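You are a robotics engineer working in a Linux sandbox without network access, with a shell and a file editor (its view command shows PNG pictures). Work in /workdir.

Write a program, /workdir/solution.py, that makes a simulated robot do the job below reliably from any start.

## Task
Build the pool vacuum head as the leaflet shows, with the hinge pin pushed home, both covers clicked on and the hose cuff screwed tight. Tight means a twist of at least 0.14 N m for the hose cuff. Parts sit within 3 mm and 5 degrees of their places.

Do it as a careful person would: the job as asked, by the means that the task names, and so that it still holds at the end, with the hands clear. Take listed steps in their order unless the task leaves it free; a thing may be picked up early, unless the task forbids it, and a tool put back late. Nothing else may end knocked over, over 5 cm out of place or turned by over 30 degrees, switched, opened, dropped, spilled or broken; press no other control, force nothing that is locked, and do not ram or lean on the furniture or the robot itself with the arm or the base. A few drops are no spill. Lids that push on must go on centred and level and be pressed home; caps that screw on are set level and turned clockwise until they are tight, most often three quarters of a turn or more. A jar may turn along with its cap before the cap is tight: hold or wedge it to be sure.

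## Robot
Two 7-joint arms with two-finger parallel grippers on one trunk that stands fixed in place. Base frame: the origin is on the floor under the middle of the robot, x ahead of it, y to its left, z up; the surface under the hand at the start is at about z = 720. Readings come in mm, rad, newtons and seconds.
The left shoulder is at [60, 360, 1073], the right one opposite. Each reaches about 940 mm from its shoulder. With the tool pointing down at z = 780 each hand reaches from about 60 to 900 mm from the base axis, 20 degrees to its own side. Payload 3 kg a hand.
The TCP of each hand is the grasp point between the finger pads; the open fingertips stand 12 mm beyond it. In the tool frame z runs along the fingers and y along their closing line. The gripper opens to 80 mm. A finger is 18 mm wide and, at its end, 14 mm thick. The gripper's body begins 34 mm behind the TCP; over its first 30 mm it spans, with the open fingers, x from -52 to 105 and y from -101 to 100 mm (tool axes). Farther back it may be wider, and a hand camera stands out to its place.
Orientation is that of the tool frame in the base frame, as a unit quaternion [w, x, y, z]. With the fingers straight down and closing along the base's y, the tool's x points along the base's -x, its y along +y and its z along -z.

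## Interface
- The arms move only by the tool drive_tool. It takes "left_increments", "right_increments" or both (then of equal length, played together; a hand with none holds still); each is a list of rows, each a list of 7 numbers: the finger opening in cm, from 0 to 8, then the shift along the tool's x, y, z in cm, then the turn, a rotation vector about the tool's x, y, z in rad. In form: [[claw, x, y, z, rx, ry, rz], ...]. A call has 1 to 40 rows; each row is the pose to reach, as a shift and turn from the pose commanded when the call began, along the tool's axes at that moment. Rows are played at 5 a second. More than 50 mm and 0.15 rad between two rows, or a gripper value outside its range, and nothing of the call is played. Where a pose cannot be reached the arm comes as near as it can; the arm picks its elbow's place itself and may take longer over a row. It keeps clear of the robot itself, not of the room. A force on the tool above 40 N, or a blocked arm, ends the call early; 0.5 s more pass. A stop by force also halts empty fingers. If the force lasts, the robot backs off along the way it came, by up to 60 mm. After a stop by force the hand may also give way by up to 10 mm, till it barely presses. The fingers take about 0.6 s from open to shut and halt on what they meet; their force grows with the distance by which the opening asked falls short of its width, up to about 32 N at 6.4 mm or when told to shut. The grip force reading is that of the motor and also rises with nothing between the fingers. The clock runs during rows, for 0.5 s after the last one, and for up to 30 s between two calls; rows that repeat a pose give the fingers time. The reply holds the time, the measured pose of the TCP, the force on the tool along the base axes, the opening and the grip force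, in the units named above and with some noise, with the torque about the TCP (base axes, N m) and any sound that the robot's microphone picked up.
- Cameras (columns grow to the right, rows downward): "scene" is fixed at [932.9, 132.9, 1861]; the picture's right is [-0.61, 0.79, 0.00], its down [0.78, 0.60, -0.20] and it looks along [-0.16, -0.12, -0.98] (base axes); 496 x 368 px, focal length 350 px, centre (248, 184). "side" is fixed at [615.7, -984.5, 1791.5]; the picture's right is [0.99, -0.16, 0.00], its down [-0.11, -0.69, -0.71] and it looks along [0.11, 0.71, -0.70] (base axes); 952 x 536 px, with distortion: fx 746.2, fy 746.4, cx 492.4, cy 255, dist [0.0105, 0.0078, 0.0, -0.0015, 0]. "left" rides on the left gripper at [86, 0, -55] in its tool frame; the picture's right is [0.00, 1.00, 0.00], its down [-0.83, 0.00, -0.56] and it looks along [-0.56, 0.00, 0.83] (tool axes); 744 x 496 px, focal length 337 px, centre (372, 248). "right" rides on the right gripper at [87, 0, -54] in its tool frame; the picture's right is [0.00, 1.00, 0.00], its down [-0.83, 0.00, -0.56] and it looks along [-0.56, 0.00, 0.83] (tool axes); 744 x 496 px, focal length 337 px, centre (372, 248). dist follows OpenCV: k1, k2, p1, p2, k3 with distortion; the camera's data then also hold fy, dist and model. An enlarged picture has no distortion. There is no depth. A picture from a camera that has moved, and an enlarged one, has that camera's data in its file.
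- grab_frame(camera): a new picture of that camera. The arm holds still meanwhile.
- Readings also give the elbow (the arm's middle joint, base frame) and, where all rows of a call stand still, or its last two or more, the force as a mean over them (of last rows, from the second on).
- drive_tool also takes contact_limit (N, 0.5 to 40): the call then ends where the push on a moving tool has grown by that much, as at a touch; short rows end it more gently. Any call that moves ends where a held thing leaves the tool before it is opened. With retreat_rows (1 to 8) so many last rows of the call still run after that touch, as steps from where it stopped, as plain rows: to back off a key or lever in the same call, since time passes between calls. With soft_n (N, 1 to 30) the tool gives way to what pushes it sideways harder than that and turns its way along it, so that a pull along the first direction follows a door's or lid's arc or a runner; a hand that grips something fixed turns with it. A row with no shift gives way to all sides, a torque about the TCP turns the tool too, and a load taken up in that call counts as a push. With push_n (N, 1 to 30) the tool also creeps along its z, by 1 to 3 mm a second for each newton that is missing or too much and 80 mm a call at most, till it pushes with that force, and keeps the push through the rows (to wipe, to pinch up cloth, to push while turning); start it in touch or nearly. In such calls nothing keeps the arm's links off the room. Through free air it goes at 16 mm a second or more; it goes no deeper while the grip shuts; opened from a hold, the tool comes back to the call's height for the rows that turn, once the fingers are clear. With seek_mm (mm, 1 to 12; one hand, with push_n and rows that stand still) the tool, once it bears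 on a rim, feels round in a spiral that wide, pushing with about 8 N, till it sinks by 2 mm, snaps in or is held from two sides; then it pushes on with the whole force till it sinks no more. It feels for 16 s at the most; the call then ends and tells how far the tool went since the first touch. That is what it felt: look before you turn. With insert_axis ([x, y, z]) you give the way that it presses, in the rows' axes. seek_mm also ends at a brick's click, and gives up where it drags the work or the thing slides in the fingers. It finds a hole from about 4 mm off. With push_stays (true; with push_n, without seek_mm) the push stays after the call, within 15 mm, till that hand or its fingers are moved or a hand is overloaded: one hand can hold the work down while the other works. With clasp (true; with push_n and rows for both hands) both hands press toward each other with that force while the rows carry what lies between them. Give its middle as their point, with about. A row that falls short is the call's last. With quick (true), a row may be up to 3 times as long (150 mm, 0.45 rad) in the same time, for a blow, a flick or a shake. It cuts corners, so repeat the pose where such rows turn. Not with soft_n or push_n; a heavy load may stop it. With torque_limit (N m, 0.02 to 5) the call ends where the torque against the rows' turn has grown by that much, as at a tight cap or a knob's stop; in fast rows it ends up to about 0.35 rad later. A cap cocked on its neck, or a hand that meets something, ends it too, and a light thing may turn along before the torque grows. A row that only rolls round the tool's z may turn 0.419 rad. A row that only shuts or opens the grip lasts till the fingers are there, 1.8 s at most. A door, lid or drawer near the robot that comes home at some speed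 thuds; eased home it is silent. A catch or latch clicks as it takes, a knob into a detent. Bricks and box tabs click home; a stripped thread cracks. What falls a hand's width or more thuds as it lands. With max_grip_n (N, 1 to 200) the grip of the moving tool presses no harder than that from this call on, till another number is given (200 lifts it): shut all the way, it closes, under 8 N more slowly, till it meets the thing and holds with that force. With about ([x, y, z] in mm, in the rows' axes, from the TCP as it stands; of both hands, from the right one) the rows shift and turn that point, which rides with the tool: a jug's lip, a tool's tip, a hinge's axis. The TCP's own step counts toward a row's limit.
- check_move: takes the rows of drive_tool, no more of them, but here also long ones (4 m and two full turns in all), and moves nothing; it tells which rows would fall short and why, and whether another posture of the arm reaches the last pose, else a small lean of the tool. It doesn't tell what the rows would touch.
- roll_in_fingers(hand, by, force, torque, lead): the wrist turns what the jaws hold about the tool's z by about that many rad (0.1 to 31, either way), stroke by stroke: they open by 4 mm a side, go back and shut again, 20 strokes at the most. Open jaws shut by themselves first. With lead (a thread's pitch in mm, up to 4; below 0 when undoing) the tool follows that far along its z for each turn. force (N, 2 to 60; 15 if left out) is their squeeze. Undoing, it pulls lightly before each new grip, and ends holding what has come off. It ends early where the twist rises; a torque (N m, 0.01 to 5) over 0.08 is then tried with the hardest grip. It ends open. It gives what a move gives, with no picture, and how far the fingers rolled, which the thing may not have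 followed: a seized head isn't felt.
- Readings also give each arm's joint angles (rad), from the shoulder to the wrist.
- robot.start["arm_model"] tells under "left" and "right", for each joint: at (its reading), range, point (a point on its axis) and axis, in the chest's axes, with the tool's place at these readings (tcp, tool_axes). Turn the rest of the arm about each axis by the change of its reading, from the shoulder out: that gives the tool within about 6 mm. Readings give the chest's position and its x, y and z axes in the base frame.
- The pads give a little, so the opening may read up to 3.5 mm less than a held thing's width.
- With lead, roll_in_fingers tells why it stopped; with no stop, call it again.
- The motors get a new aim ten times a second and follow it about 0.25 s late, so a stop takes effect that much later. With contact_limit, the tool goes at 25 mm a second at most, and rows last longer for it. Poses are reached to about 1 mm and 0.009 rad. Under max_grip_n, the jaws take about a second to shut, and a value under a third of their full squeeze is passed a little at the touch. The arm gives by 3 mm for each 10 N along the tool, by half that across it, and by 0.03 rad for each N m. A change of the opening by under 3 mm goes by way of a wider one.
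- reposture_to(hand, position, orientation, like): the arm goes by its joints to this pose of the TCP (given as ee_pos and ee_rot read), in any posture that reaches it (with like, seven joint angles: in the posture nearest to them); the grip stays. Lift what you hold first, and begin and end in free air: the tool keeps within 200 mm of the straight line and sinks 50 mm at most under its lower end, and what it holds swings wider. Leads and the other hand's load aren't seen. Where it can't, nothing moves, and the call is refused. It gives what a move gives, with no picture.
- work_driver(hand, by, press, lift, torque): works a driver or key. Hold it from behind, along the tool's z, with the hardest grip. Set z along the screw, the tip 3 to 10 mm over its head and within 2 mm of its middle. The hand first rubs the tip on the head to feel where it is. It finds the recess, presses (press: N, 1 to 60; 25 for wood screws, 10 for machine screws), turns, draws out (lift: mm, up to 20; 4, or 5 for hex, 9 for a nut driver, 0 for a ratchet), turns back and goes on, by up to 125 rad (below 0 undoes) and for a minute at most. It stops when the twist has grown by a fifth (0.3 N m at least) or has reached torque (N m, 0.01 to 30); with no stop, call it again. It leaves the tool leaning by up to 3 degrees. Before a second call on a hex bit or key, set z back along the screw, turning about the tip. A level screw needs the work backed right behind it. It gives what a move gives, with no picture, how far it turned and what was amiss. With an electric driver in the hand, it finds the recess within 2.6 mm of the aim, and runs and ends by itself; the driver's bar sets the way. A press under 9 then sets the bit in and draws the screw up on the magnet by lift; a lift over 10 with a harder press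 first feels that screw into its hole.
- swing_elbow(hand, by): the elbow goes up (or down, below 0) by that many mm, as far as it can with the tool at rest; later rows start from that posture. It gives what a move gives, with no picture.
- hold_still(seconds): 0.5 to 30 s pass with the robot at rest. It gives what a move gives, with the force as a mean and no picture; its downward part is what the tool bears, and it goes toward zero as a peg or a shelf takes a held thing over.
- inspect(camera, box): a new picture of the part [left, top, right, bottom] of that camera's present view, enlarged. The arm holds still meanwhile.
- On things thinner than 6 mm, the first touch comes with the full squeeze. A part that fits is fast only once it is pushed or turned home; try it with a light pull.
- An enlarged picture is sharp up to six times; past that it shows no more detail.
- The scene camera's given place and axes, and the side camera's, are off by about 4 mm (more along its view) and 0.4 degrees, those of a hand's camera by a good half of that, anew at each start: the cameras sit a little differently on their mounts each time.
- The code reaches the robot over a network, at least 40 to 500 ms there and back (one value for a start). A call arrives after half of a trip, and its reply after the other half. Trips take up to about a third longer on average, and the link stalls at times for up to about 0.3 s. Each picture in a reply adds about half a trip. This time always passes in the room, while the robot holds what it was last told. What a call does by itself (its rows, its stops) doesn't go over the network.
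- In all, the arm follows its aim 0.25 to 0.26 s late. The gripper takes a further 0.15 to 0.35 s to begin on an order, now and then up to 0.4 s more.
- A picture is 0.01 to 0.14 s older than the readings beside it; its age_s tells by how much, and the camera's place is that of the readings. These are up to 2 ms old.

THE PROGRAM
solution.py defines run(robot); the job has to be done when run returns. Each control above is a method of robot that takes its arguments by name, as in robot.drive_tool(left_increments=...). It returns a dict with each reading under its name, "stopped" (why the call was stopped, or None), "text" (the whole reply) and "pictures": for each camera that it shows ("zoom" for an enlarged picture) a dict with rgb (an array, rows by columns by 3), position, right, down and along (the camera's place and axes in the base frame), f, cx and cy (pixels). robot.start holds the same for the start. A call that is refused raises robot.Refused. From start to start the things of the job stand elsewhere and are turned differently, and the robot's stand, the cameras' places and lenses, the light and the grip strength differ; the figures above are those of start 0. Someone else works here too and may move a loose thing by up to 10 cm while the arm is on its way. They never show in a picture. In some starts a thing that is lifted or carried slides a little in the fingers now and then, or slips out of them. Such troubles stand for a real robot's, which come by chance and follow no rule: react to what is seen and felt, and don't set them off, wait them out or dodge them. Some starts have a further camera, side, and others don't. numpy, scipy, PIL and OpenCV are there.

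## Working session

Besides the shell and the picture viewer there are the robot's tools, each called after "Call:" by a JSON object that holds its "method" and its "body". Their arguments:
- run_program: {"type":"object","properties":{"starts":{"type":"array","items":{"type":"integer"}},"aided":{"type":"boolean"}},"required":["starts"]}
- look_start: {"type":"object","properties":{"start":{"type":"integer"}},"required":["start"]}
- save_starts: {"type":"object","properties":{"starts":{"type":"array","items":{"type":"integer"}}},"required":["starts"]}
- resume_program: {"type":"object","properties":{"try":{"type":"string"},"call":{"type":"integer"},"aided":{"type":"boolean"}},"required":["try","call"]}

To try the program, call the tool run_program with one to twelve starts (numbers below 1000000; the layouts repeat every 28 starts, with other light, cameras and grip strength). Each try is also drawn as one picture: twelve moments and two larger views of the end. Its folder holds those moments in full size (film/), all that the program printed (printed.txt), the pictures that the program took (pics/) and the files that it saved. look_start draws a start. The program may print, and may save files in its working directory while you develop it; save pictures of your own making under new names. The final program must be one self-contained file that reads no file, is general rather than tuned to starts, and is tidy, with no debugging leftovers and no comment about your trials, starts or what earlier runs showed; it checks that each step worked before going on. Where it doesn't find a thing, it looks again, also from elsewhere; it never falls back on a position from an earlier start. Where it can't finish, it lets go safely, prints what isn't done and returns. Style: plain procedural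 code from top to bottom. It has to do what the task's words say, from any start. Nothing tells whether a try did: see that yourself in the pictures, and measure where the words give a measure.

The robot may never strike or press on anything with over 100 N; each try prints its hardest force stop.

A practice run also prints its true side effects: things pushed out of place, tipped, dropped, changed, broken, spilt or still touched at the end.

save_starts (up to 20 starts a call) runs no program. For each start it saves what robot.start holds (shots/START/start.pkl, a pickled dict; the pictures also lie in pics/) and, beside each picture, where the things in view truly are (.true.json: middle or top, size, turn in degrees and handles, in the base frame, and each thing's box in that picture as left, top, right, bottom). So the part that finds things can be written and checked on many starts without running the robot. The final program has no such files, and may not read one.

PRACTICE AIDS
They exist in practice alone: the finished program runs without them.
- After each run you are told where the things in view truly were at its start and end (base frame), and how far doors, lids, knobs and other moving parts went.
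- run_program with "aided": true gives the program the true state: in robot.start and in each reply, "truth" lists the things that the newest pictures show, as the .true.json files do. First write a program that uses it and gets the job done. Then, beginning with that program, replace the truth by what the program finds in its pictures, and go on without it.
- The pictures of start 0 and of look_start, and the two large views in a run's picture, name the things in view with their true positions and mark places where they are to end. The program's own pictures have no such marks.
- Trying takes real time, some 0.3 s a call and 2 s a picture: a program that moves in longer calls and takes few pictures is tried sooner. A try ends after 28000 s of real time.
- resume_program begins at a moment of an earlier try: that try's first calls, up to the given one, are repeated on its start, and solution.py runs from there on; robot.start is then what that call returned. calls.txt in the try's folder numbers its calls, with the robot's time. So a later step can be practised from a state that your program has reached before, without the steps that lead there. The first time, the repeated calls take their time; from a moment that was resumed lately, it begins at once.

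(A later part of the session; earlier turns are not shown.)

View /workdir/m0.png

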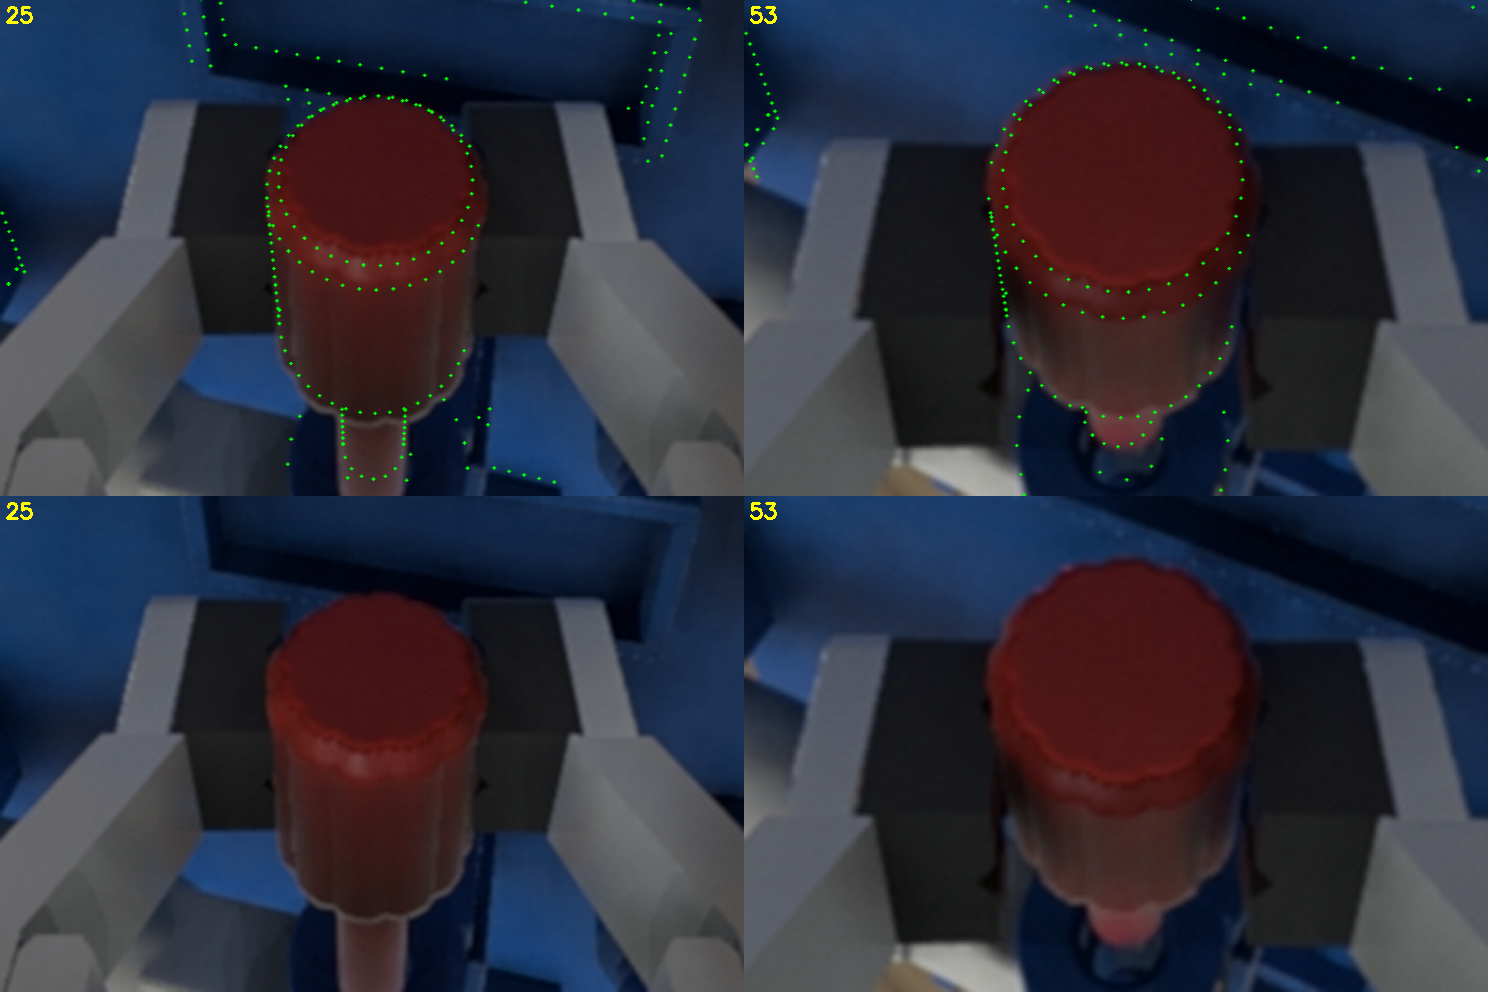

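```bash
cd /workdir; wc -l src/*.py; cat src/a_shapes.py src/b_see.py
```

```text
  330 src/a_shapes.py
  329 src/b_see.py
  127 src/c_move.py
  259 src/d_find.py
  151 src/e_plan.py
  369 src/f_do.py
 1565 total
"""Builds the pool vacuum head as its leaflet shows.

Lengths are in mm and angles in degrees. A pose is a 4 x 4 matrix, in the base frame unless said otherwise.
Parts are found by their colour and outline, and measured by fitting their edges to the hand cameras' pictures.
"""
from bisect import insort
from functools import lru_cache
from itertools import product

import cv2
import numpy as np
from scipy.ndimage import gaussian_filter1d
from scipy.spatial import ConvexHull, KDTree
from scipy.spatial.transform import Rotation

X, Y, Z = np.eye(3)
LEVEL = np.eye(3)
DOWN = np.diag([-1.0, 1.0, -1.0])
SIDE = {'left': 1, 'right': -1}


# ---------------------------------------------------------------- Frames

def turn(axis, degrees=1):
    return Rotation.from_rotvec(np.asarray(axis, float) * np.radians(degrees)).as_matrix()


def frame(position=(0, 0, 0), rotation=LEVEL):
    pose = np.eye(4)
    pose[:3, :3], pose[:3, 3] = rotation, position
    return pose


def spin(axis, degrees):
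    return frame(rotation=turn(axis, degrees))


def raised(pose, height):
    return frame(height * Z) @ pose


def carry(pose, points):
    return np.asarray(points, float) @ pose[:3, :3].T + pose[:3, 3]


def inverse(pose):
    return frame(-pose[:3, :3].T @ pose[:3, 3], pose[:3, :3].T)


def unit(vectors):
    return vectors / (np.linalg.norm(vectors, axis=-1, keepdims=True) + 1e-12)


def offset(start, end):
    """The shift and the rotation vector that lead from one pose to another, along the axes of the first."""
    step = inverse(start) @ end
    return np.r_[step[:3, 3], Rotation.from_matrix(step[:3, :3]).as_rotvec(degrees=True)]


def nudged(pose, step):
    return pose @ frame(step[:3], turn(step[3:]))


def apart(start, end):
    """The distance and the angle between two poses."""
    return np.linalg.norm(offset(start, end).reshape(2, 3), axis=1)


# ---------------------------------------------------------------- Shapes: convex pieces, and points along their edges

def new_shape(spacing):
    return {'spacing': spacing, 'points': [], 'tangents': [], 'cones': [], 'hulls': []}


def add_line(shape, a, b):
    count = max(1, round(np.linalg.norm(b - a) / shape['spacing']))
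    shape['points'] += list(a + np.outer((np.arange(count) + 0.5) / count, b - a))
    shape['tangents'] += [unit(b - a)] * count


def add_loop(shape, corners):
    for a, b in zip(corners, np.roll(corners, 1, 0)):
        add_line(shape, a, b)


def spokes(axis, count):
    first = unit(np.cross(axis, Z if abs(axis[2]) < 0.9 else X))
    angles = np.arange(count) * 2 * np.pi / count
    return np.outer(np.cos(angles), first) + np.outer(np.sin(angles), np.cross(axis, first))


def add_ring(shape, centre, axis, radius):
    out = spokes(axis, max(8, round(2 * np.pi * radius / shape['spacing'])))
    shape['points'] += list(np.asarray(centre) + radius * out)
    shape['tangents'] += list(np.cross(axis, out))


def add_prism(shape, corners, lift, edges=True):
    corners = np.asarray(corners, float)
    shape['hulls'].append(np.vstack([corners, corners + lift]))
    if edges:
        add_loop(shape, corners)
        add_loop(shape, corners + lift)
        for corner in corners:
            add_line(shape, corner, corner + lift)


def rectangle(x0, x1, y0, y1, z):
    return np.array([[x0, y0, z], [x1, y0, z], [x1, y1, z], [x0, y1, z]], float)


def add_box(shape, x0, x1, y0, y1, z0, z1, edges=True):
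    add_prism(shape, rectangle(x0, x1, y0, y1, z0), (z1 - z0) * Z, edges)


def add_lathe(shape, origin, axis, profile):
    """A round piece; the profile lists (distance along the axis, radius)."""
    for along, radius in profile:
        add_ring(shape, origin + along * axis, axis, radius)
    for (t0, r0), (t1, r1) in zip(profile, profile[1:]):
        if t1 > t0:
            a, b, out = origin + t0 * axis, origin + t1 * axis, spokes(axis, 16)
            shape['cones'].append((a, b, r0, r1))
            shape['hulls'].append(np.vstack([a + r0 * out, b + r1 * out]))


def add_sheet(shape, half_x, half_y, corner, z0, z1, windows):
    """A flat piece with round corners and a grid of windows (x0, x1, y0, y1)."""
    quarter = [(half_x - corner + corner * np.cos(a), half_y - corner + corner * np.sin(a))
               for a in np.linspace(0, np.pi / 2, 5)]
    half = quarter + [(-x, y) for x, y in quarter[::-1]]
    rim = half + [(-x, -y) for x, y in half]
    for z in (z0, z1):
        add_loop(shape, np.array([(x, y, z) for x, y in rim]))
        for window in windows:
            add_loop(shape, rectangle(*window, z))
    xs = [-half_x, *sorted({x for window in windows for x in window[:2]}), half_x]
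    ys = [-half_y, *sorted({y for window in windows for y in window[2:]}), half_y]
    for y0, y1 in zip(ys[::2], ys[1::2]):
        corners = [(x, y) for x, y in rim if y0 - 0.01 < y < y1 + 0.01]
        corners += [(x, y) for x in (-half_x, half_x) for y in (y0, y1) if abs(y) < half_y]
        add_prism(shape, [(x, y, z0) for x, y in corners], (z1 - z0) * Z, False)
    for (y0, y1), (x0, x1) in product(zip(ys[1::2], ys[2::2]), zip(xs[::2], xs[1::2])):
        add_box(shape, x0, x1, y0, y1, z0, z1, False)


def finish(shape):
    """Adds the pieces' bounding planes, their corners and a skin of points on their faces."""
    chance = np.random.default_rng(0)
    hulls = [ConvexHull(corners) for corners in shape['hulls']]
    triangles = np.vstack([hull.points[hull.simplices] for hull in hulls])
    areas = np.linalg.norm(np.cross(triangles[:, 1] - triangles[:, 0], triangles[:, 2] - triangles[:, 0]), axis=1) / 2
    chosen = triangles[chance.choice(len(areas), int(areas.sum() / (2 * shape['spacing']) ** 2), p=areas / areas.sum())]
    shape['skin'] = np.einsum('nk,nkj->nj', chance.dirichlet((1, 1, 1), len(chosen)), chosen)
    shape['planes'] = [np.unique(hull.equations.round(4), axis=0) for hull in hulls]
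    shape['points'], shape['tangents'] = np.array(shape['points']), np.array(shape['tangents'])
    shape['corners'] = np.vstack(shape['hulls'])
    shape['middle'] = (shape['corners'].min(0) + shape['corners'].max(0)) / 2
    shape['radius'] = np.linalg.norm(shape['corners'] - shape['middle'], axis=1).max()
    return shape


def plate_shape():
    """The origin is on the table under the middle; x runs from the port to the handle's rest."""
    shape, top = new_shape(3), 14.1
    slots = list(product((-55, 55), (-100, 100)))
    add_sheet(shape, 90, 150, 14, 9.3, top, [(x - 23.6, x + 23.6, y - 11.3, y + 11.3) for x, y in slots])
    prong = [(4.6, top), (17.75, top), (12, 31.9), (6.25, 31.9), (4.6, 28.8)]
    for (x, y), side in product(slots, (-1, 1)):
        add_box(shape, x - 4.6, x + 4.6, y + side * 11.3, y + side * 18, top, 18.5)
        for end in (-1, 1):
            add_prism(shape, [(x + end * along, y + side * 11.3, z) for along, z in prong], side * 6.7 * Y)
    for y in (-131, -69, 69, 131):
        for side in (-1, 1):
            add_box(shape, -31.7, 31.7, y + side * 11, y + side * 13.65, top, 19.9, False)
            add_box(shape, side * 29, side * 31.7, y - 13.65, y + 13.65, top, 19.9, False)
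        for z, (half_x, half_y) in product((top, 19.9), ((29, 11), (31.7, 13.65))):
            add_loop(shape, rectangle(-half_x, half_x, y - half_y, y + half_y, z))
    for peg in ((-60, -67, 0), (60, -133, 0), (60, 67, 0), (-60, 133, 0)):
        add_lathe(shape, peg, Z, [(top, 6.45), (32.1, 6.45), (32.1, 3.95), (41, 3.95), (44.9, 2.2)])
    add_lathe(shape, (-52, 0, 0), Z, [(top, 21), (29.7, 21), (29.7, 17.76), (41.2, 17.76), (41.2, 14.5)])
    add_lathe(shape, (0, 0, 46.2), Y, [(-18.5, 4.5), (-18.5, 12), (-11, 12)])
    add_lathe(shape, (0, 0, 46.2), Y, [(11, 12), (21.7, 12)])
    for side in (-1, 1):
        add_box(shape, -11.8, 11.8, side * 11, side * 18.5, top, 44, False)
        add_box(shape, 78.4, 87.7, side * 14.7, side * 19.3, top, 43.9)
    add_box(shape, -14.3, 11.7, -11, 11, top, 34.9)
    add_box(shape, -14.3, -12, -11, 11, 34.9, 41, False)
    add_box(shape, 78.4, 87.7, -14.7, 14.7, top, 32.3)
    return finish(shape)


def handle_shape():
    """The origin is the middle of the eye; x runs along the tube and y through the eye."""
    shape = new_shape(2)
    add_lathe(shape, (0, 0, 0), Y, [(-10, 6.2), (-10, 11), (10, 11), (10, 6.2)])
    add_box(shape, 7, 34, -10, 10, -6.5, 6.5)
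    add_lathe(shape, (0, 0, 0), X, [(28, 9), (40, 13.5), (103, 13.5), (128, 13.5)])
    return finish(shape)


def pin_shape():
    """The origin is where the head meets the shaft, which runs along y."""
    shape = new_shape(1.5)
    add_lathe(shape, (0, 0, 0), Y, [(-24, 9.2), (-22.3, 10.4), (0, 10.4), (0, 3.9), (32, 3.9), (35, 2.3)])
    return finish(shape)


def wheel_shape():
    shape = new_shape(2)
    half = [(8, 22), (10, 20), (10, 16), (10, 4), (19, 4)]
    add_lathe(shape, (0, 0, 0), Y, [(-along, radius) for along, radius in half[::-1]] + half)
    return finish(shape)


def weight_shape():
    shape = new_shape(2)
    add_box(shape, -27.8, 27.8, -9.8, 9.8, -7.8, 7.8)
    return finish(shape)


def cover_shape():
    """The origin is the middle of the underside."""
    shape = new_shape(3)
    add_sheet(shape, 86, 46, 9.5, 0, 4, [(x - 22.5, x + 22.5, -11.6, 11.6) for x in (-55, 55)])
    for end in (-1, 1):
        add_ring(shape, (end * 60, -end * 33, 4), Z, 4.7)
    add_box(shape, -21.5, 21.5, -7, 7, 4, 21)
    return finish(shape)


def cuff_shape():
    """The origin is the middle of the nut's mouth."""
    shape = new_shape(2)
    add_lathe(shape, (0, 0, 0), Z, [(0, 23), (17.5, 23), (17.5, 19), (45, 19.3), (56, 19), (56, 15.45)])
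    return finish(shape)


def rest_shape():
    """The length of the wooden rest that lies under one wheel."""
    shape = new_shape(1.5)
    add_box(shape, -26, 26, -30, 30, 0, 10)
    return finish(shape)


@lru_cache
def hand_shape(gap):
    """The gripper in its tool frame: fingers, body, the box on its back, camera and wrist."""
    shape = new_shape(20)
    for side in (-1, 1):
        add_box(shape, -9, 9, side * gap / 2, side * (gap / 2 + 14), -10, 12)
        root = [(6, -8), (14, -4), (28, -27), (28, -40), (12, -40)]
        add_prism(shape, [(-10.5, side * (gap / 2 + out), z) for out, z in root], 21 * X)
    add_box(shape, -24, 24, -101, 101, -105, -35)
    add_box(shape, -53, -24, -19, 19, -105, -48)
    add_prism(shape, [(24, -15, -90), (96, -15, -45), (107, -15, -67), (24, -15, -110)], 30 * Y)
    add_box(shape, -50, 50, -90, 90, -240, -105)
    return finish(shape)


SHAPES = {'plate': plate_shape(), 'handle': handle_shape(), 'pin': pin_shape(), 'wheel': wheel_shape(),
          'weight': weight_shape(), 'cover': cover_shape(), 'cuff': cuff_shape(), 'rest': rest_shape()}


# ---------------------------------------------------------------- What the leaflet and the parts' shapes tell

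def grips(point, width, depths, pitches, stances=(LEVEL,), cost=0.0):
    """Ways to hold a part: (cost, tool pose in the part's frame, width between the pads)."""
    return [(cost + k / 2, frame(point, stance @ turn(Y, -pitch) @ DOWN) @ frame((0, 0, -depth)), width)
            for k, depth in enumerate(depths) for pitch in pitches for stance in stances]


def rolled(step, flip):
    return [turn(X, roll) @ turn(Z, flip) for roll in range(-90, 90, step)]


def twins(*turns):
    """The turns that leave a part looking the same, from (axis, number of steps round it)."""
    found = np.eye(4)[None]
    for axis, count in turns:
        found = np.array([spin(axis, 360 * k / count) @ twin for k in range(count) for twin in found])
    return found


# The seats on the plate, in the leaflet's order.
SEATS = {'handle': [(0, 0, 46.2)],
         'pin': [(0, -19, 46.2)],
         'wheel': [(55, 100, 22.6), (55, -100, 22.6), (-55, 100, 22.6), (-55, -100, 22.6)],
         'weight': [(0, -131, 22), (0, -69, 22), (0, 69, 22), (0, 131, 22)],
         'cover': [(0, -100, 32.1), (0, 100, 32.1)],
         'cuff': [(-52, 0, 37.2)]}
# From its seat: where a part starts its way in, and where it is let go.
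ENTRY = {'handle': 26 * Z, 'pin': -40 * Y, 'wheel': 33 * Z, 'weight': 9 * Z, 'cover': 16 * Z, 'cuff': 8 * Z}
RELEASE = {'handle': 0 * Z, 'pin': 0 * Y, 'wheel': 5.5 * Z, 'weight': 2.5 * Z, 'cover': 0 * Z, 'cuff': 0 * Z}
# Going in: how far past that place the hand aims, the force that stops it, and how far short the seat holds the part.
PRESS = {'handle': (1, 4, 2), 'pin': (1, 5, 22), 'wheel': (0, 4, 3), 'weight': (0, 4, 1.8), 'cover': (5, 10, 7),
         'cuff': (2, 4, 1.8)}
THREAD = 7   # how far the cuff sinks as it is screwed on
PRESSED = ('pin', 'cover')
TWINS = {'plate': twins(), 'handle': twins((X, 2)), 'pin': twins((Y, 90)), 'wheel': twins((Y, 45), (Z, 2)),
         'weight': twins((X, 2), (Z, 2)), 'cover': twins((Z, 2)), 'cuff': twins((Z, 24))}
AXES = {'pin': Y, 'wheel': Y, 'cuff': Z}
GRIPS = {
    'plate': grips((0, 1.6, 46.2), 40.4, (3,), range(-40, 41, 10), [LEVEL, turn(Z, 180)]),
    'pinned plate': grips((0, -10.6, 46.2), 64.8, (3, 7), range(-40, 41, 10), [LEVEL, turn(Z, 180)]),
    'handle': grips((57, 0, 0), 27, (4.5, 7), range(-20, 21, 10), rolled(6, 0))
    + grips((57, 0, 0), 27, (4.5, 7), range(-20, 21, 10), rolled(6, 180), cost=3),
    'pin': grips((0, -12, 0), 20.6, (5, 7, 9), (-10, 0, 10), [turn(Z, 90)])
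    + grips((0, -12, 0), 20.6, (5, 7, 9), (-10, 0, 10), [turn(Z, -90)], cost=4),
    'wheel': grips((0, 0, 0), 20, (19,), (0,)),
    'weight': grips((0, 0, 0), 20, (11,), range(-25, 26, 5))
    + grips((0, 0, 0), 56, (11, 5), range(-25, 26, 5), [turn(Z, 90)], cost=3),
    'cover': grips((0, 0, 20.5), 14, (0,), range(-25, 26, 5)),
    'cuff': grips((0, 0, 43), 38, (0,), range(-20, 21, 10))}
# Further ways to hold a part, good only for setting it aside.
SPARE_GRIPS = {
    'handle': [grip for along in (57, 100) for grip in
               grips((along, 0, 0), 27, (4.5, 8), range(-40, 41, 20), rolled(10, 0) + rolled(10, 180), cost=2)],
    'pin': [grip for along, width, cost in ((-12, 20.6, 2), (14, 8, 5), (28, 8, 5)) for grip in
            grips((0, along, 0), width, (5, 9), range(-90, 91, 15), [turn(Z, 90), turn(Z, -90)], cost)]
    + [grip for aside in (-5, 0, 5) for grip in grips((aside, 5.5, 0), 59, (5,), (0,), [LEVEL, turn(Z, 180)], 8)],
    'wheel': grips((0, 0, 0), 20, (24,), (0,)) + grips((0, 0, 0), 44, (0, 7), range(-80, 81, 10), [turn(Z, 90)], 3),
    'weight': [grip for along in (-18, 0, 18) for width, roll in ((20, 0), (16, 90)) for grip in
               grips((along, 0, 0), width, (11, 14), range(-90, 90, 10), [turn(X, roll)])]
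    + grips((0, 0, 0), 56, (11, 5), range(-90, 90, 5), [turn(Z, 90)], cost=3),
    'cover': grips((-12, 0, 20.5), 14, (0,), range(-50, 51, 5), [LEVEL, turn(Z, 180)]),
    'cuff': [grip for height, width in ((43, 38), (30, 38), (9, 46)) for grip in
             grips((0, 0, height), width, (0, 6), range(-180, 180, 15), cost=2)]}
# The turn on the table after which a part looks the same.
< truncated lines 338-401 >
...   eye = picture['camera'][:3, 3]
    return eye + rays * (height - eye[2]) / np.minimum(rays[..., 2:], -1e-3)


def outline(picture, shape, pose, pieces=None):
    image = np.zeros(picture['size'][::-1], np.uint8)
    for corners in shape['hulls'][:pieces]:
        pixels = (project(picture, carry(pose, corners)) * 8).round().astype(np.int32)
        cv2.fillConvexPoly(image, cv2.convexHull(pixels), 1, shift=3)
    return image


def hidden(shape, pose, eye, points, margin, pieces=None):
    """Which points a shape, grown by the margin, hides from the eye."""
    back = inverse(pose)
    eye = carry(back, eye)
    rays = carry(back, points) - eye
    near = np.linalg.norm(np.cross(unit(rays), shape['middle'] - eye), axis=1) < shape['radius'] + 2
    covered = np.zeros(len(points), bool)
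    for planes in shape['planes'][:pieces] if near.any() else ():
        rate = planes[:, :3] @ rays[near].T
        cut = (margin - planes[:, :3] @ eye - planes[:, 3])[:, None] / np.where(rate == 0, 1e-12, rate)
        enter, leave = np.where(rate < 0, cut, 0).max(0), np.where(rate >= 0, cut, 1).min(0)
        covered[near] |= np.maximum(enter, 0) < np.minimum(leave, 1)
    return covered


def in_sight(picture, points, others):
    """Which points lie in the picture with neither the gripper nor another thing before them."""
    pixels, eye = project(picture, points), picture['camera'][:3, 3]
    keep = ((pixels > 4) & (pixels < picture['size'] - 5)).all(1)
    keep[keep] = ~hidden(picture['gripper'], picture['tool'], eye, points[keep], 1.0, 4)
    for kind, pose in others:
        keep[keep] = ~hidden(SHAPES[kind], pose, eye, points[keep], 0.5)
    return keep


def visible_edges(picture, kind, pose, others):
    """Points and tangents, in the part's frame, of the creases and outlines that the picture should show."""
    shape, eye = SHAPES[kind], carry(inverse(pose), picture['camera'][:3, 3])
    edges = {'spacing': shape['spacing'], 'points': [], 'tangents': []}
    for a, b, r0, r1 in shape['cones']:
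        axis = unit(b - a)
        along = (eye - a) @ axis
        across = eye - a - along * axis
        cosine = (r0 + (r1 - r0) * along / np.linalg.norm(b - a)) / (np.linalg.norm(across) + 1e-9)
        for sign in (-1, 1) if abs(cosine) < 0.98 else ():
            out = cosine * unit(across) + sign * np.sqrt(1 - cosine ** 2) * np.cross(axis, unit(across))
            add_line(edges, a + r0 * out, b + r1 * out)
    points, tangents = (np.vstack([shape[key], *edges[key]]) for key in ('points', 'tangents'))
    keep = abs(np.sum(unit(points - eye) * tangents, 1)) < 0.95
    keep[keep] = in_sight(picture, carry(pose, points[keep]), others)
    keep[keep] = ~hidden(shape, np.eye(4), eye, points[keep], -0.12)
    return points[keep], tangents[keep]


def edge_motion(picture, pose, centre, points, tangents):
    """The edge points' pixels and normals, and how far each moves along its normal as the part or the camera moves.

    The part moves along and about the axes of the centre frame; the camera along and about its own.
    """
    places, camera = carry(pose, points), picture['camera']
    pixels = project(picture, places)
    normals = unit(project(picture, carry(pose, points + 0.1 * tangents)) - pixels)[:, ::-1] * (1, -1)
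    pull = np.stack([np.sum((project(picture, places + 0.01 * axis) - pixels) * normals, 1) * 100 for axis in LEVEL], 1)
    rates = [np.c_[pull @ about[:3, :3], np.radians(np.cross(places - about[:3, 3], pull)) @ about[:3, :3]]
             for about in (centre, camera)]
    return pixels, normals, rates[0], -rates[1]


def edge_strength(picture, kind, pixels, normals, offsets):
    """The contrast at these offsets along each normal, where the part's colour is close by."""
    pitch = offsets[1] - offsets[0]
    spots = (pixels[:, None] + offsets[:, None] * normals[:, None]).astype(np.float32)
    along = (normals[:, None, ::-1] * (1, -1)).astype(np.float32)
    profile = sum(cv2.remap(picture['colour'], spots + slide * along, None, cv2.INTER_LINEAR,
                            borderMode=cv2.BORDER_REPLICATE) for slide in range(-2, 3)) / 5
    rise = gaussian_filter1d(profile, 0.6 / pitch + 0.2, axis=1, order=1, mode='nearest') / pitch
    allowed = cv2.dilate(picture['maybe'][kind].astype(np.uint8), np.ones((5, 5)))
    return np.linalg.norm(rise, axis=2) / (profile[..., 0] + 30) * cv2.remap(allowed, spots, None, cv2.INTER_NEAREST)


def crests(strength):
    """How clear an edge each local maximum of the contrast is, from 0 to 1."""
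    top = (strength >= np.roll(strength, 1, 1)) & (strength > np.roll(strength, -1, 1))
    top[:, [0, -1]] = False
    return top * np.clip((strength - 0.01) / (strength + 0.03), 0, 1)


def nearest_edges(picture, kind, pixels, normals, reach):
    """For each model point: how far off along its normal the likeliest edge is, and how clear that is."""
    offsets = np.arange(-reach - 2, reach + 2.1, 0.5)
    strength = edge_strength(picture, kind, pixels, normals, offsets)
    clear = crests(strength)
    best = (clear * np.exp(-(offsets / reach) ** 2)).argmax(1).clip(1, len(offsets) - 2)
    rows = np.arange(len(best))
    left, top, right = (strength[rows, best + k] for k in (-1, 0, 1))
    fine = np.clip((right - left) / np.maximum(2 * top - left - right, 1e-9), -1, 1) / 4
    return offsets[best] + fine, clear[rows, best]


def centre_frame(kind, pose, axes):
    return frame(carry(pose, SHAPES[kind]['middle']), axes)


def untwisted(kind, pose, like):
    """A round part's pose, turned about its own axis so that it is nearest to another."""
    if kind not in AXES:
        return pose
    old, new = like[:3, :3] @ AXES[kind], pose[:3, :3] @ AXES[kind]
    angle = np.degrees(np.arctan2(np.linalg.norm(np.cross(old, new)), old @ new))
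    return frame(pose[:3, 3], turn(unit(np.cross(old, new)), angle) @ like[:3, :3])


def slide_to_edges(pictures, kind, pose, spread, others, axes):
    """Tries many poses within the spread, from coarse to fine, and keeps the one with the most edges under it."""
    chance = np.random.default_rng(0)
    for scale in (1, 0.4, 0.15):
        steps = np.vstack([np.zeros(6), chance.normal(size=(2000, 6))])
        merit = -0.004 * scale * np.sum(steps ** 2, 1)
        steps = steps * spread * scale
        centre = centre_frame(kind, pose, axes)
        for picture in pictures:
            points, tangents = visible_edges(picture, kind, pose, others)
            if len(points) > 10:
                some = chance.permutation(len(points))[:400]
                pixels, normals, rates, _ = edge_motion(picture, pose, centre, points[some], tangents[some])
                moves = steps @ rates.T
                reach = int(np.clip(3 * moves.std(), 4, 60))
                clear = crests(edge_strength(picture, kind, pixels, normals, np.arange(-reach, reach + 1.0)))
                blur = max(0.8, reach / 16)
                clear = np.minimum(gaussian_filter1d(clear, blur, axis=1) * 2.5 * blur, 1)
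                merit += clear[np.arange(len(some)), (moves.round().astype(int) + reach).clip(0, 2 * reach)].mean(1)
        pose = nudged(centre, steps[merit.argmax()]) @ inverse(centre) @ pose
    return pose


def fit_edges(pictures, kind, pose, spread, others, axes=LEVEL, mount_spread=(1e-4,) * 6):
    """Fits a part's pose, and if asked the camera's mount, to the pictures' edges. Also gives the share that match.

    The spread tells how far off the pose may be, along and about the given axes.
    """
    first = pose
    pose = slide_to_edges(pictures, kind, pose, np.array(spread), others, axes)
    stiffness = 1 / np.r_[spread, mount_spread] ** 2
    for reach in (4, 3, 2, 2):
        centre = centre_frame(kind, pose, axes)
        moved = np.r_[offset(centre_frame(kind, first, axes), pose @ inverse(first) @ centre_frame(kind, first, axes)),
                      np.zeros(6)]
        rows = [np.zeros((0, 14))]
        for picture in pictures:
            points, tangents = visible_edges(picture, kind, pose, others)
            if len(points):
                pixels, normals, *rates = edge_motion(picture, pose, centre, points, tangents)
                grain = max(1, BEVEL * picture['f'] / np.linalg.norm(centre[:3, 3] - picture['camera'][:3, 3]))
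                gaps, clear = nearest_edges(picture, kind, pixels, normals, round(reach * grain))
                rows.append(np.c_[np.column_stack([*rates, gaps]) / grain, clear])
        rows = np.vstack(rows)
        if len(rows) < 20:
            return first, 0.0
        rates, gaps, clear, step = rows[:, :12], rows[:, 12], rows[:, 13], np.zeros(12)
        for _ in range(6):
            trust = 0.3 * clear / (1 + (4 * (gaps - rates @ step) / reach) ** 2)
            step = np.linalg.solve((rates.T * trust) @ rates + np.diag(stiffness),
                                   (rates.T * trust) @ gaps - stiffness * moved)
        pose = nudged(centre, step[:6]) @ inverse(centre) @ pose
        for picture in pictures:
            picture['camera'] = nudged(picture['camera'], step[6:])
    return untwisted(kind, pose, first), np.mean((abs(gaps - rates @ step) < 1.0) & (clear > 0.15))


def colour_share(picture, kind, pose, others):
    """The share of the part's visible surface that may have its colour in the picture."""
    points = carry(pose, SHAPES[kind]['skin'][:300])
    pixels = project(picture, points[in_sight(picture, points, others)]).round().astype(int)
    return picture['maybe'][kind][pixels[:, 1], pixels[:, 0]].mean() if len(pixels) > 10 else 0.0


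def resting(kind, rotation, spot, floor):
    """The part's pose when it lies on a floor, turned like this, with its middle over the spot."""
    shape = SHAPES[kind]
    lowest = 0 if kind == 'plate' else (shape['corners'] @ rotation[2]).min()
    return frame([*(spot[:2] - rotation[:2] @ shape['middle']), floor - lowest], rotation)


def guess_poses(picture, kind, mask, floor):
    """Slides the outline of the part, lying level, over the patches of a mask. Gives (match, pose) where it fits."""
    shape, guesses = SHAPES[kind], []
    lying = [resting(kind, turn(Z, yaw), np.zeros(2), floor) for yaw in range(0, PERIODS[kind], 10)]
    middles = [carry(pose, shape['middle']) for pose in lying]
    mask = cv2.morphologyEx(mask.astype(np.uint8), cv2.MORPH_OPEN, np.ones((3, 3)))
    _, labels, boxes, seeds = cv2.connectedComponentsWithStats(cv2.dilate(mask, np.ones((5, 5))))
    for label, ((x, y, wide, high, area), seed) in list(enumerate(zip(boxes, seeds)))[1:]:
        matches, pad = [], picture['size'].max()
        patch = np.pad((mask * (labels == label)).astype(np.float32), pad)
        for pose, middle in zip(lying, middles):
            drawn = outline(picture, shape, frame(on_level(picture, seed, middle[2]) - middle) @ pose)
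            if not 0 < 0.4 * drawn.sum() < area:
                break
            rim = max(2, round(np.sqrt(drawn.sum()) / 8))
            grown = cv2.dilate(drawn, np.ones((2 * rim + 1,) * 2))
            left, top, w, h = cv2.boundingRect(grown)
            inside, around = (image[top:top + h, left:left + w].astype(np.float32) for image in (drawn, grown - drawn))
            left, top = pad + x + left - round(seed[0]), pad + y + top - round(seed[1])
            matches.append(cv2.matchTemplate(patch[top:top + high + h - 1, left:left + wide + w - 1],
                                             inside / inside.sum() - around / max(around.sum(), 1), cv2.TM_CCORR))
        matches = np.array(matches)
        for _ in range(6 if len(matches) else 0):
            k, row, column = np.unravel_index(matches.argmax(), matches.shape)
            if matches[k, row, column] < 0.45:
                break
            spot = on_level(picture, np.array([x + column, y + row]), middles[k][2])
            guesses.append((matches[k, row, column], frame(spot - middles[k]) @ lying[k]))
            size = int(0.6 * shape['radius'] * picture['f'] / np.linalg.norm(spot - picture['camera'][:3, 3]))
            alike = [apart(lying[k], pose)[1] < 50 for pose in lying[:len(matches)]]
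            matches[alike, max(0, row - size):row + size, max(0, column - size):column + size] = 0
    return guesses


def support(pictures, votes, points):
    """How well each set of points agrees with the pictures' votes, from -1 to 1."""
    total = 0
    for picture, vote in zip(pictures, votes):
        column, row = np.moveaxis(project(picture, points).round().astype(int).clip(0, picture['size'] - 1), -1, 0)
        total = total + vote[row, column].mean(-1)
    return total / len(pictures)


def likely_spots(pictures, votes, table, spacing):
    """The points over the table at which the pictures' votes meet, the likeliest first."""
    near, far = WORK_AREA[0] + 20, WORK_AREA[2] - 20
    grid = np.mgrid[near[0]:far[0]:6, near[1]:far[1]:6, table + 8:table + 70:8].reshape(3, -1).T
    grid, spots = grid[headroom(grid, table) > 0], []
    scores = support(pictures, [cv2.GaussianBlur(vote, (0, 0), 4) for vote in votes], grid[:, None])
    scores -= (grid[:, 2] - table) / 500
    while len(spots) < 5 and scores.max() > 0.05:
        spots.append(grid[scores.argmax()])
        scores[np.linalg.norm(grid - spots[-1], axis=1) < spacing] = -1
    return spots


def twin_angles(kind, rotations, like):
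    """The angle from each rotation to the nearest one in which the part looks as it does in another."""
    traces = np.einsum('...ij,kij->...k', rotations, like @ TWINS[kind][:, :3, :3])
    return np.degrees(np.arccos(np.clip((traces.max(-1) - 1) / 2, -1, 1)))


def tumbled_poses(pictures, votes, kind, spot, table):
    """Lets many random poses near a spot climb toward the pictures' votes. Gives the best that differ."""
    shape, chance, count = SHAPES[kind], np.random.default_rng(0), 300
    points = shape['skin'][:80] - shape['middle']
    middles, rotations = spot + chance.normal(size=(count, 3)) * 10, Rotation.random(count, chance).as_matrix()
    merits = np.full(count, -9.0)
    for size in np.geomspace(1, 0.08, 120):
        new_middles = middles + chance.normal(size=(count, 3)) * size * shape['radius'] / 4
        new_rotations = turn(chance.normal(size=(count, 3)), size * 20) @ rotations
        placed = points @ new_rotations.transpose(0, 2, 1) + new_middles[:, None]
        lowest = new_middles[:, 2] + (new_rotations[:, 2] @ (shape['corners'] - shape['middle']).T).min(1)
        merit = support(pictures, votes, placed) - np.maximum(table - lowest, 0) / 20
        better = merit > merits
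        middles[better], rotations[better], merits[better] = new_middles[better], new_rotations[better], merit[better]
    poses, best = [], merits.max()
    while len(poses) < 8 and merits.max() > max(0.1, best - 0.25):
        k = merits.argmax()
        poses.append(frame(middles[k] - rotations[k] @ shape['middle'], rotations[k]))
        merits[twin_angles(kind, rotations, rotations[k]) < 20] = -9
    return poses
```

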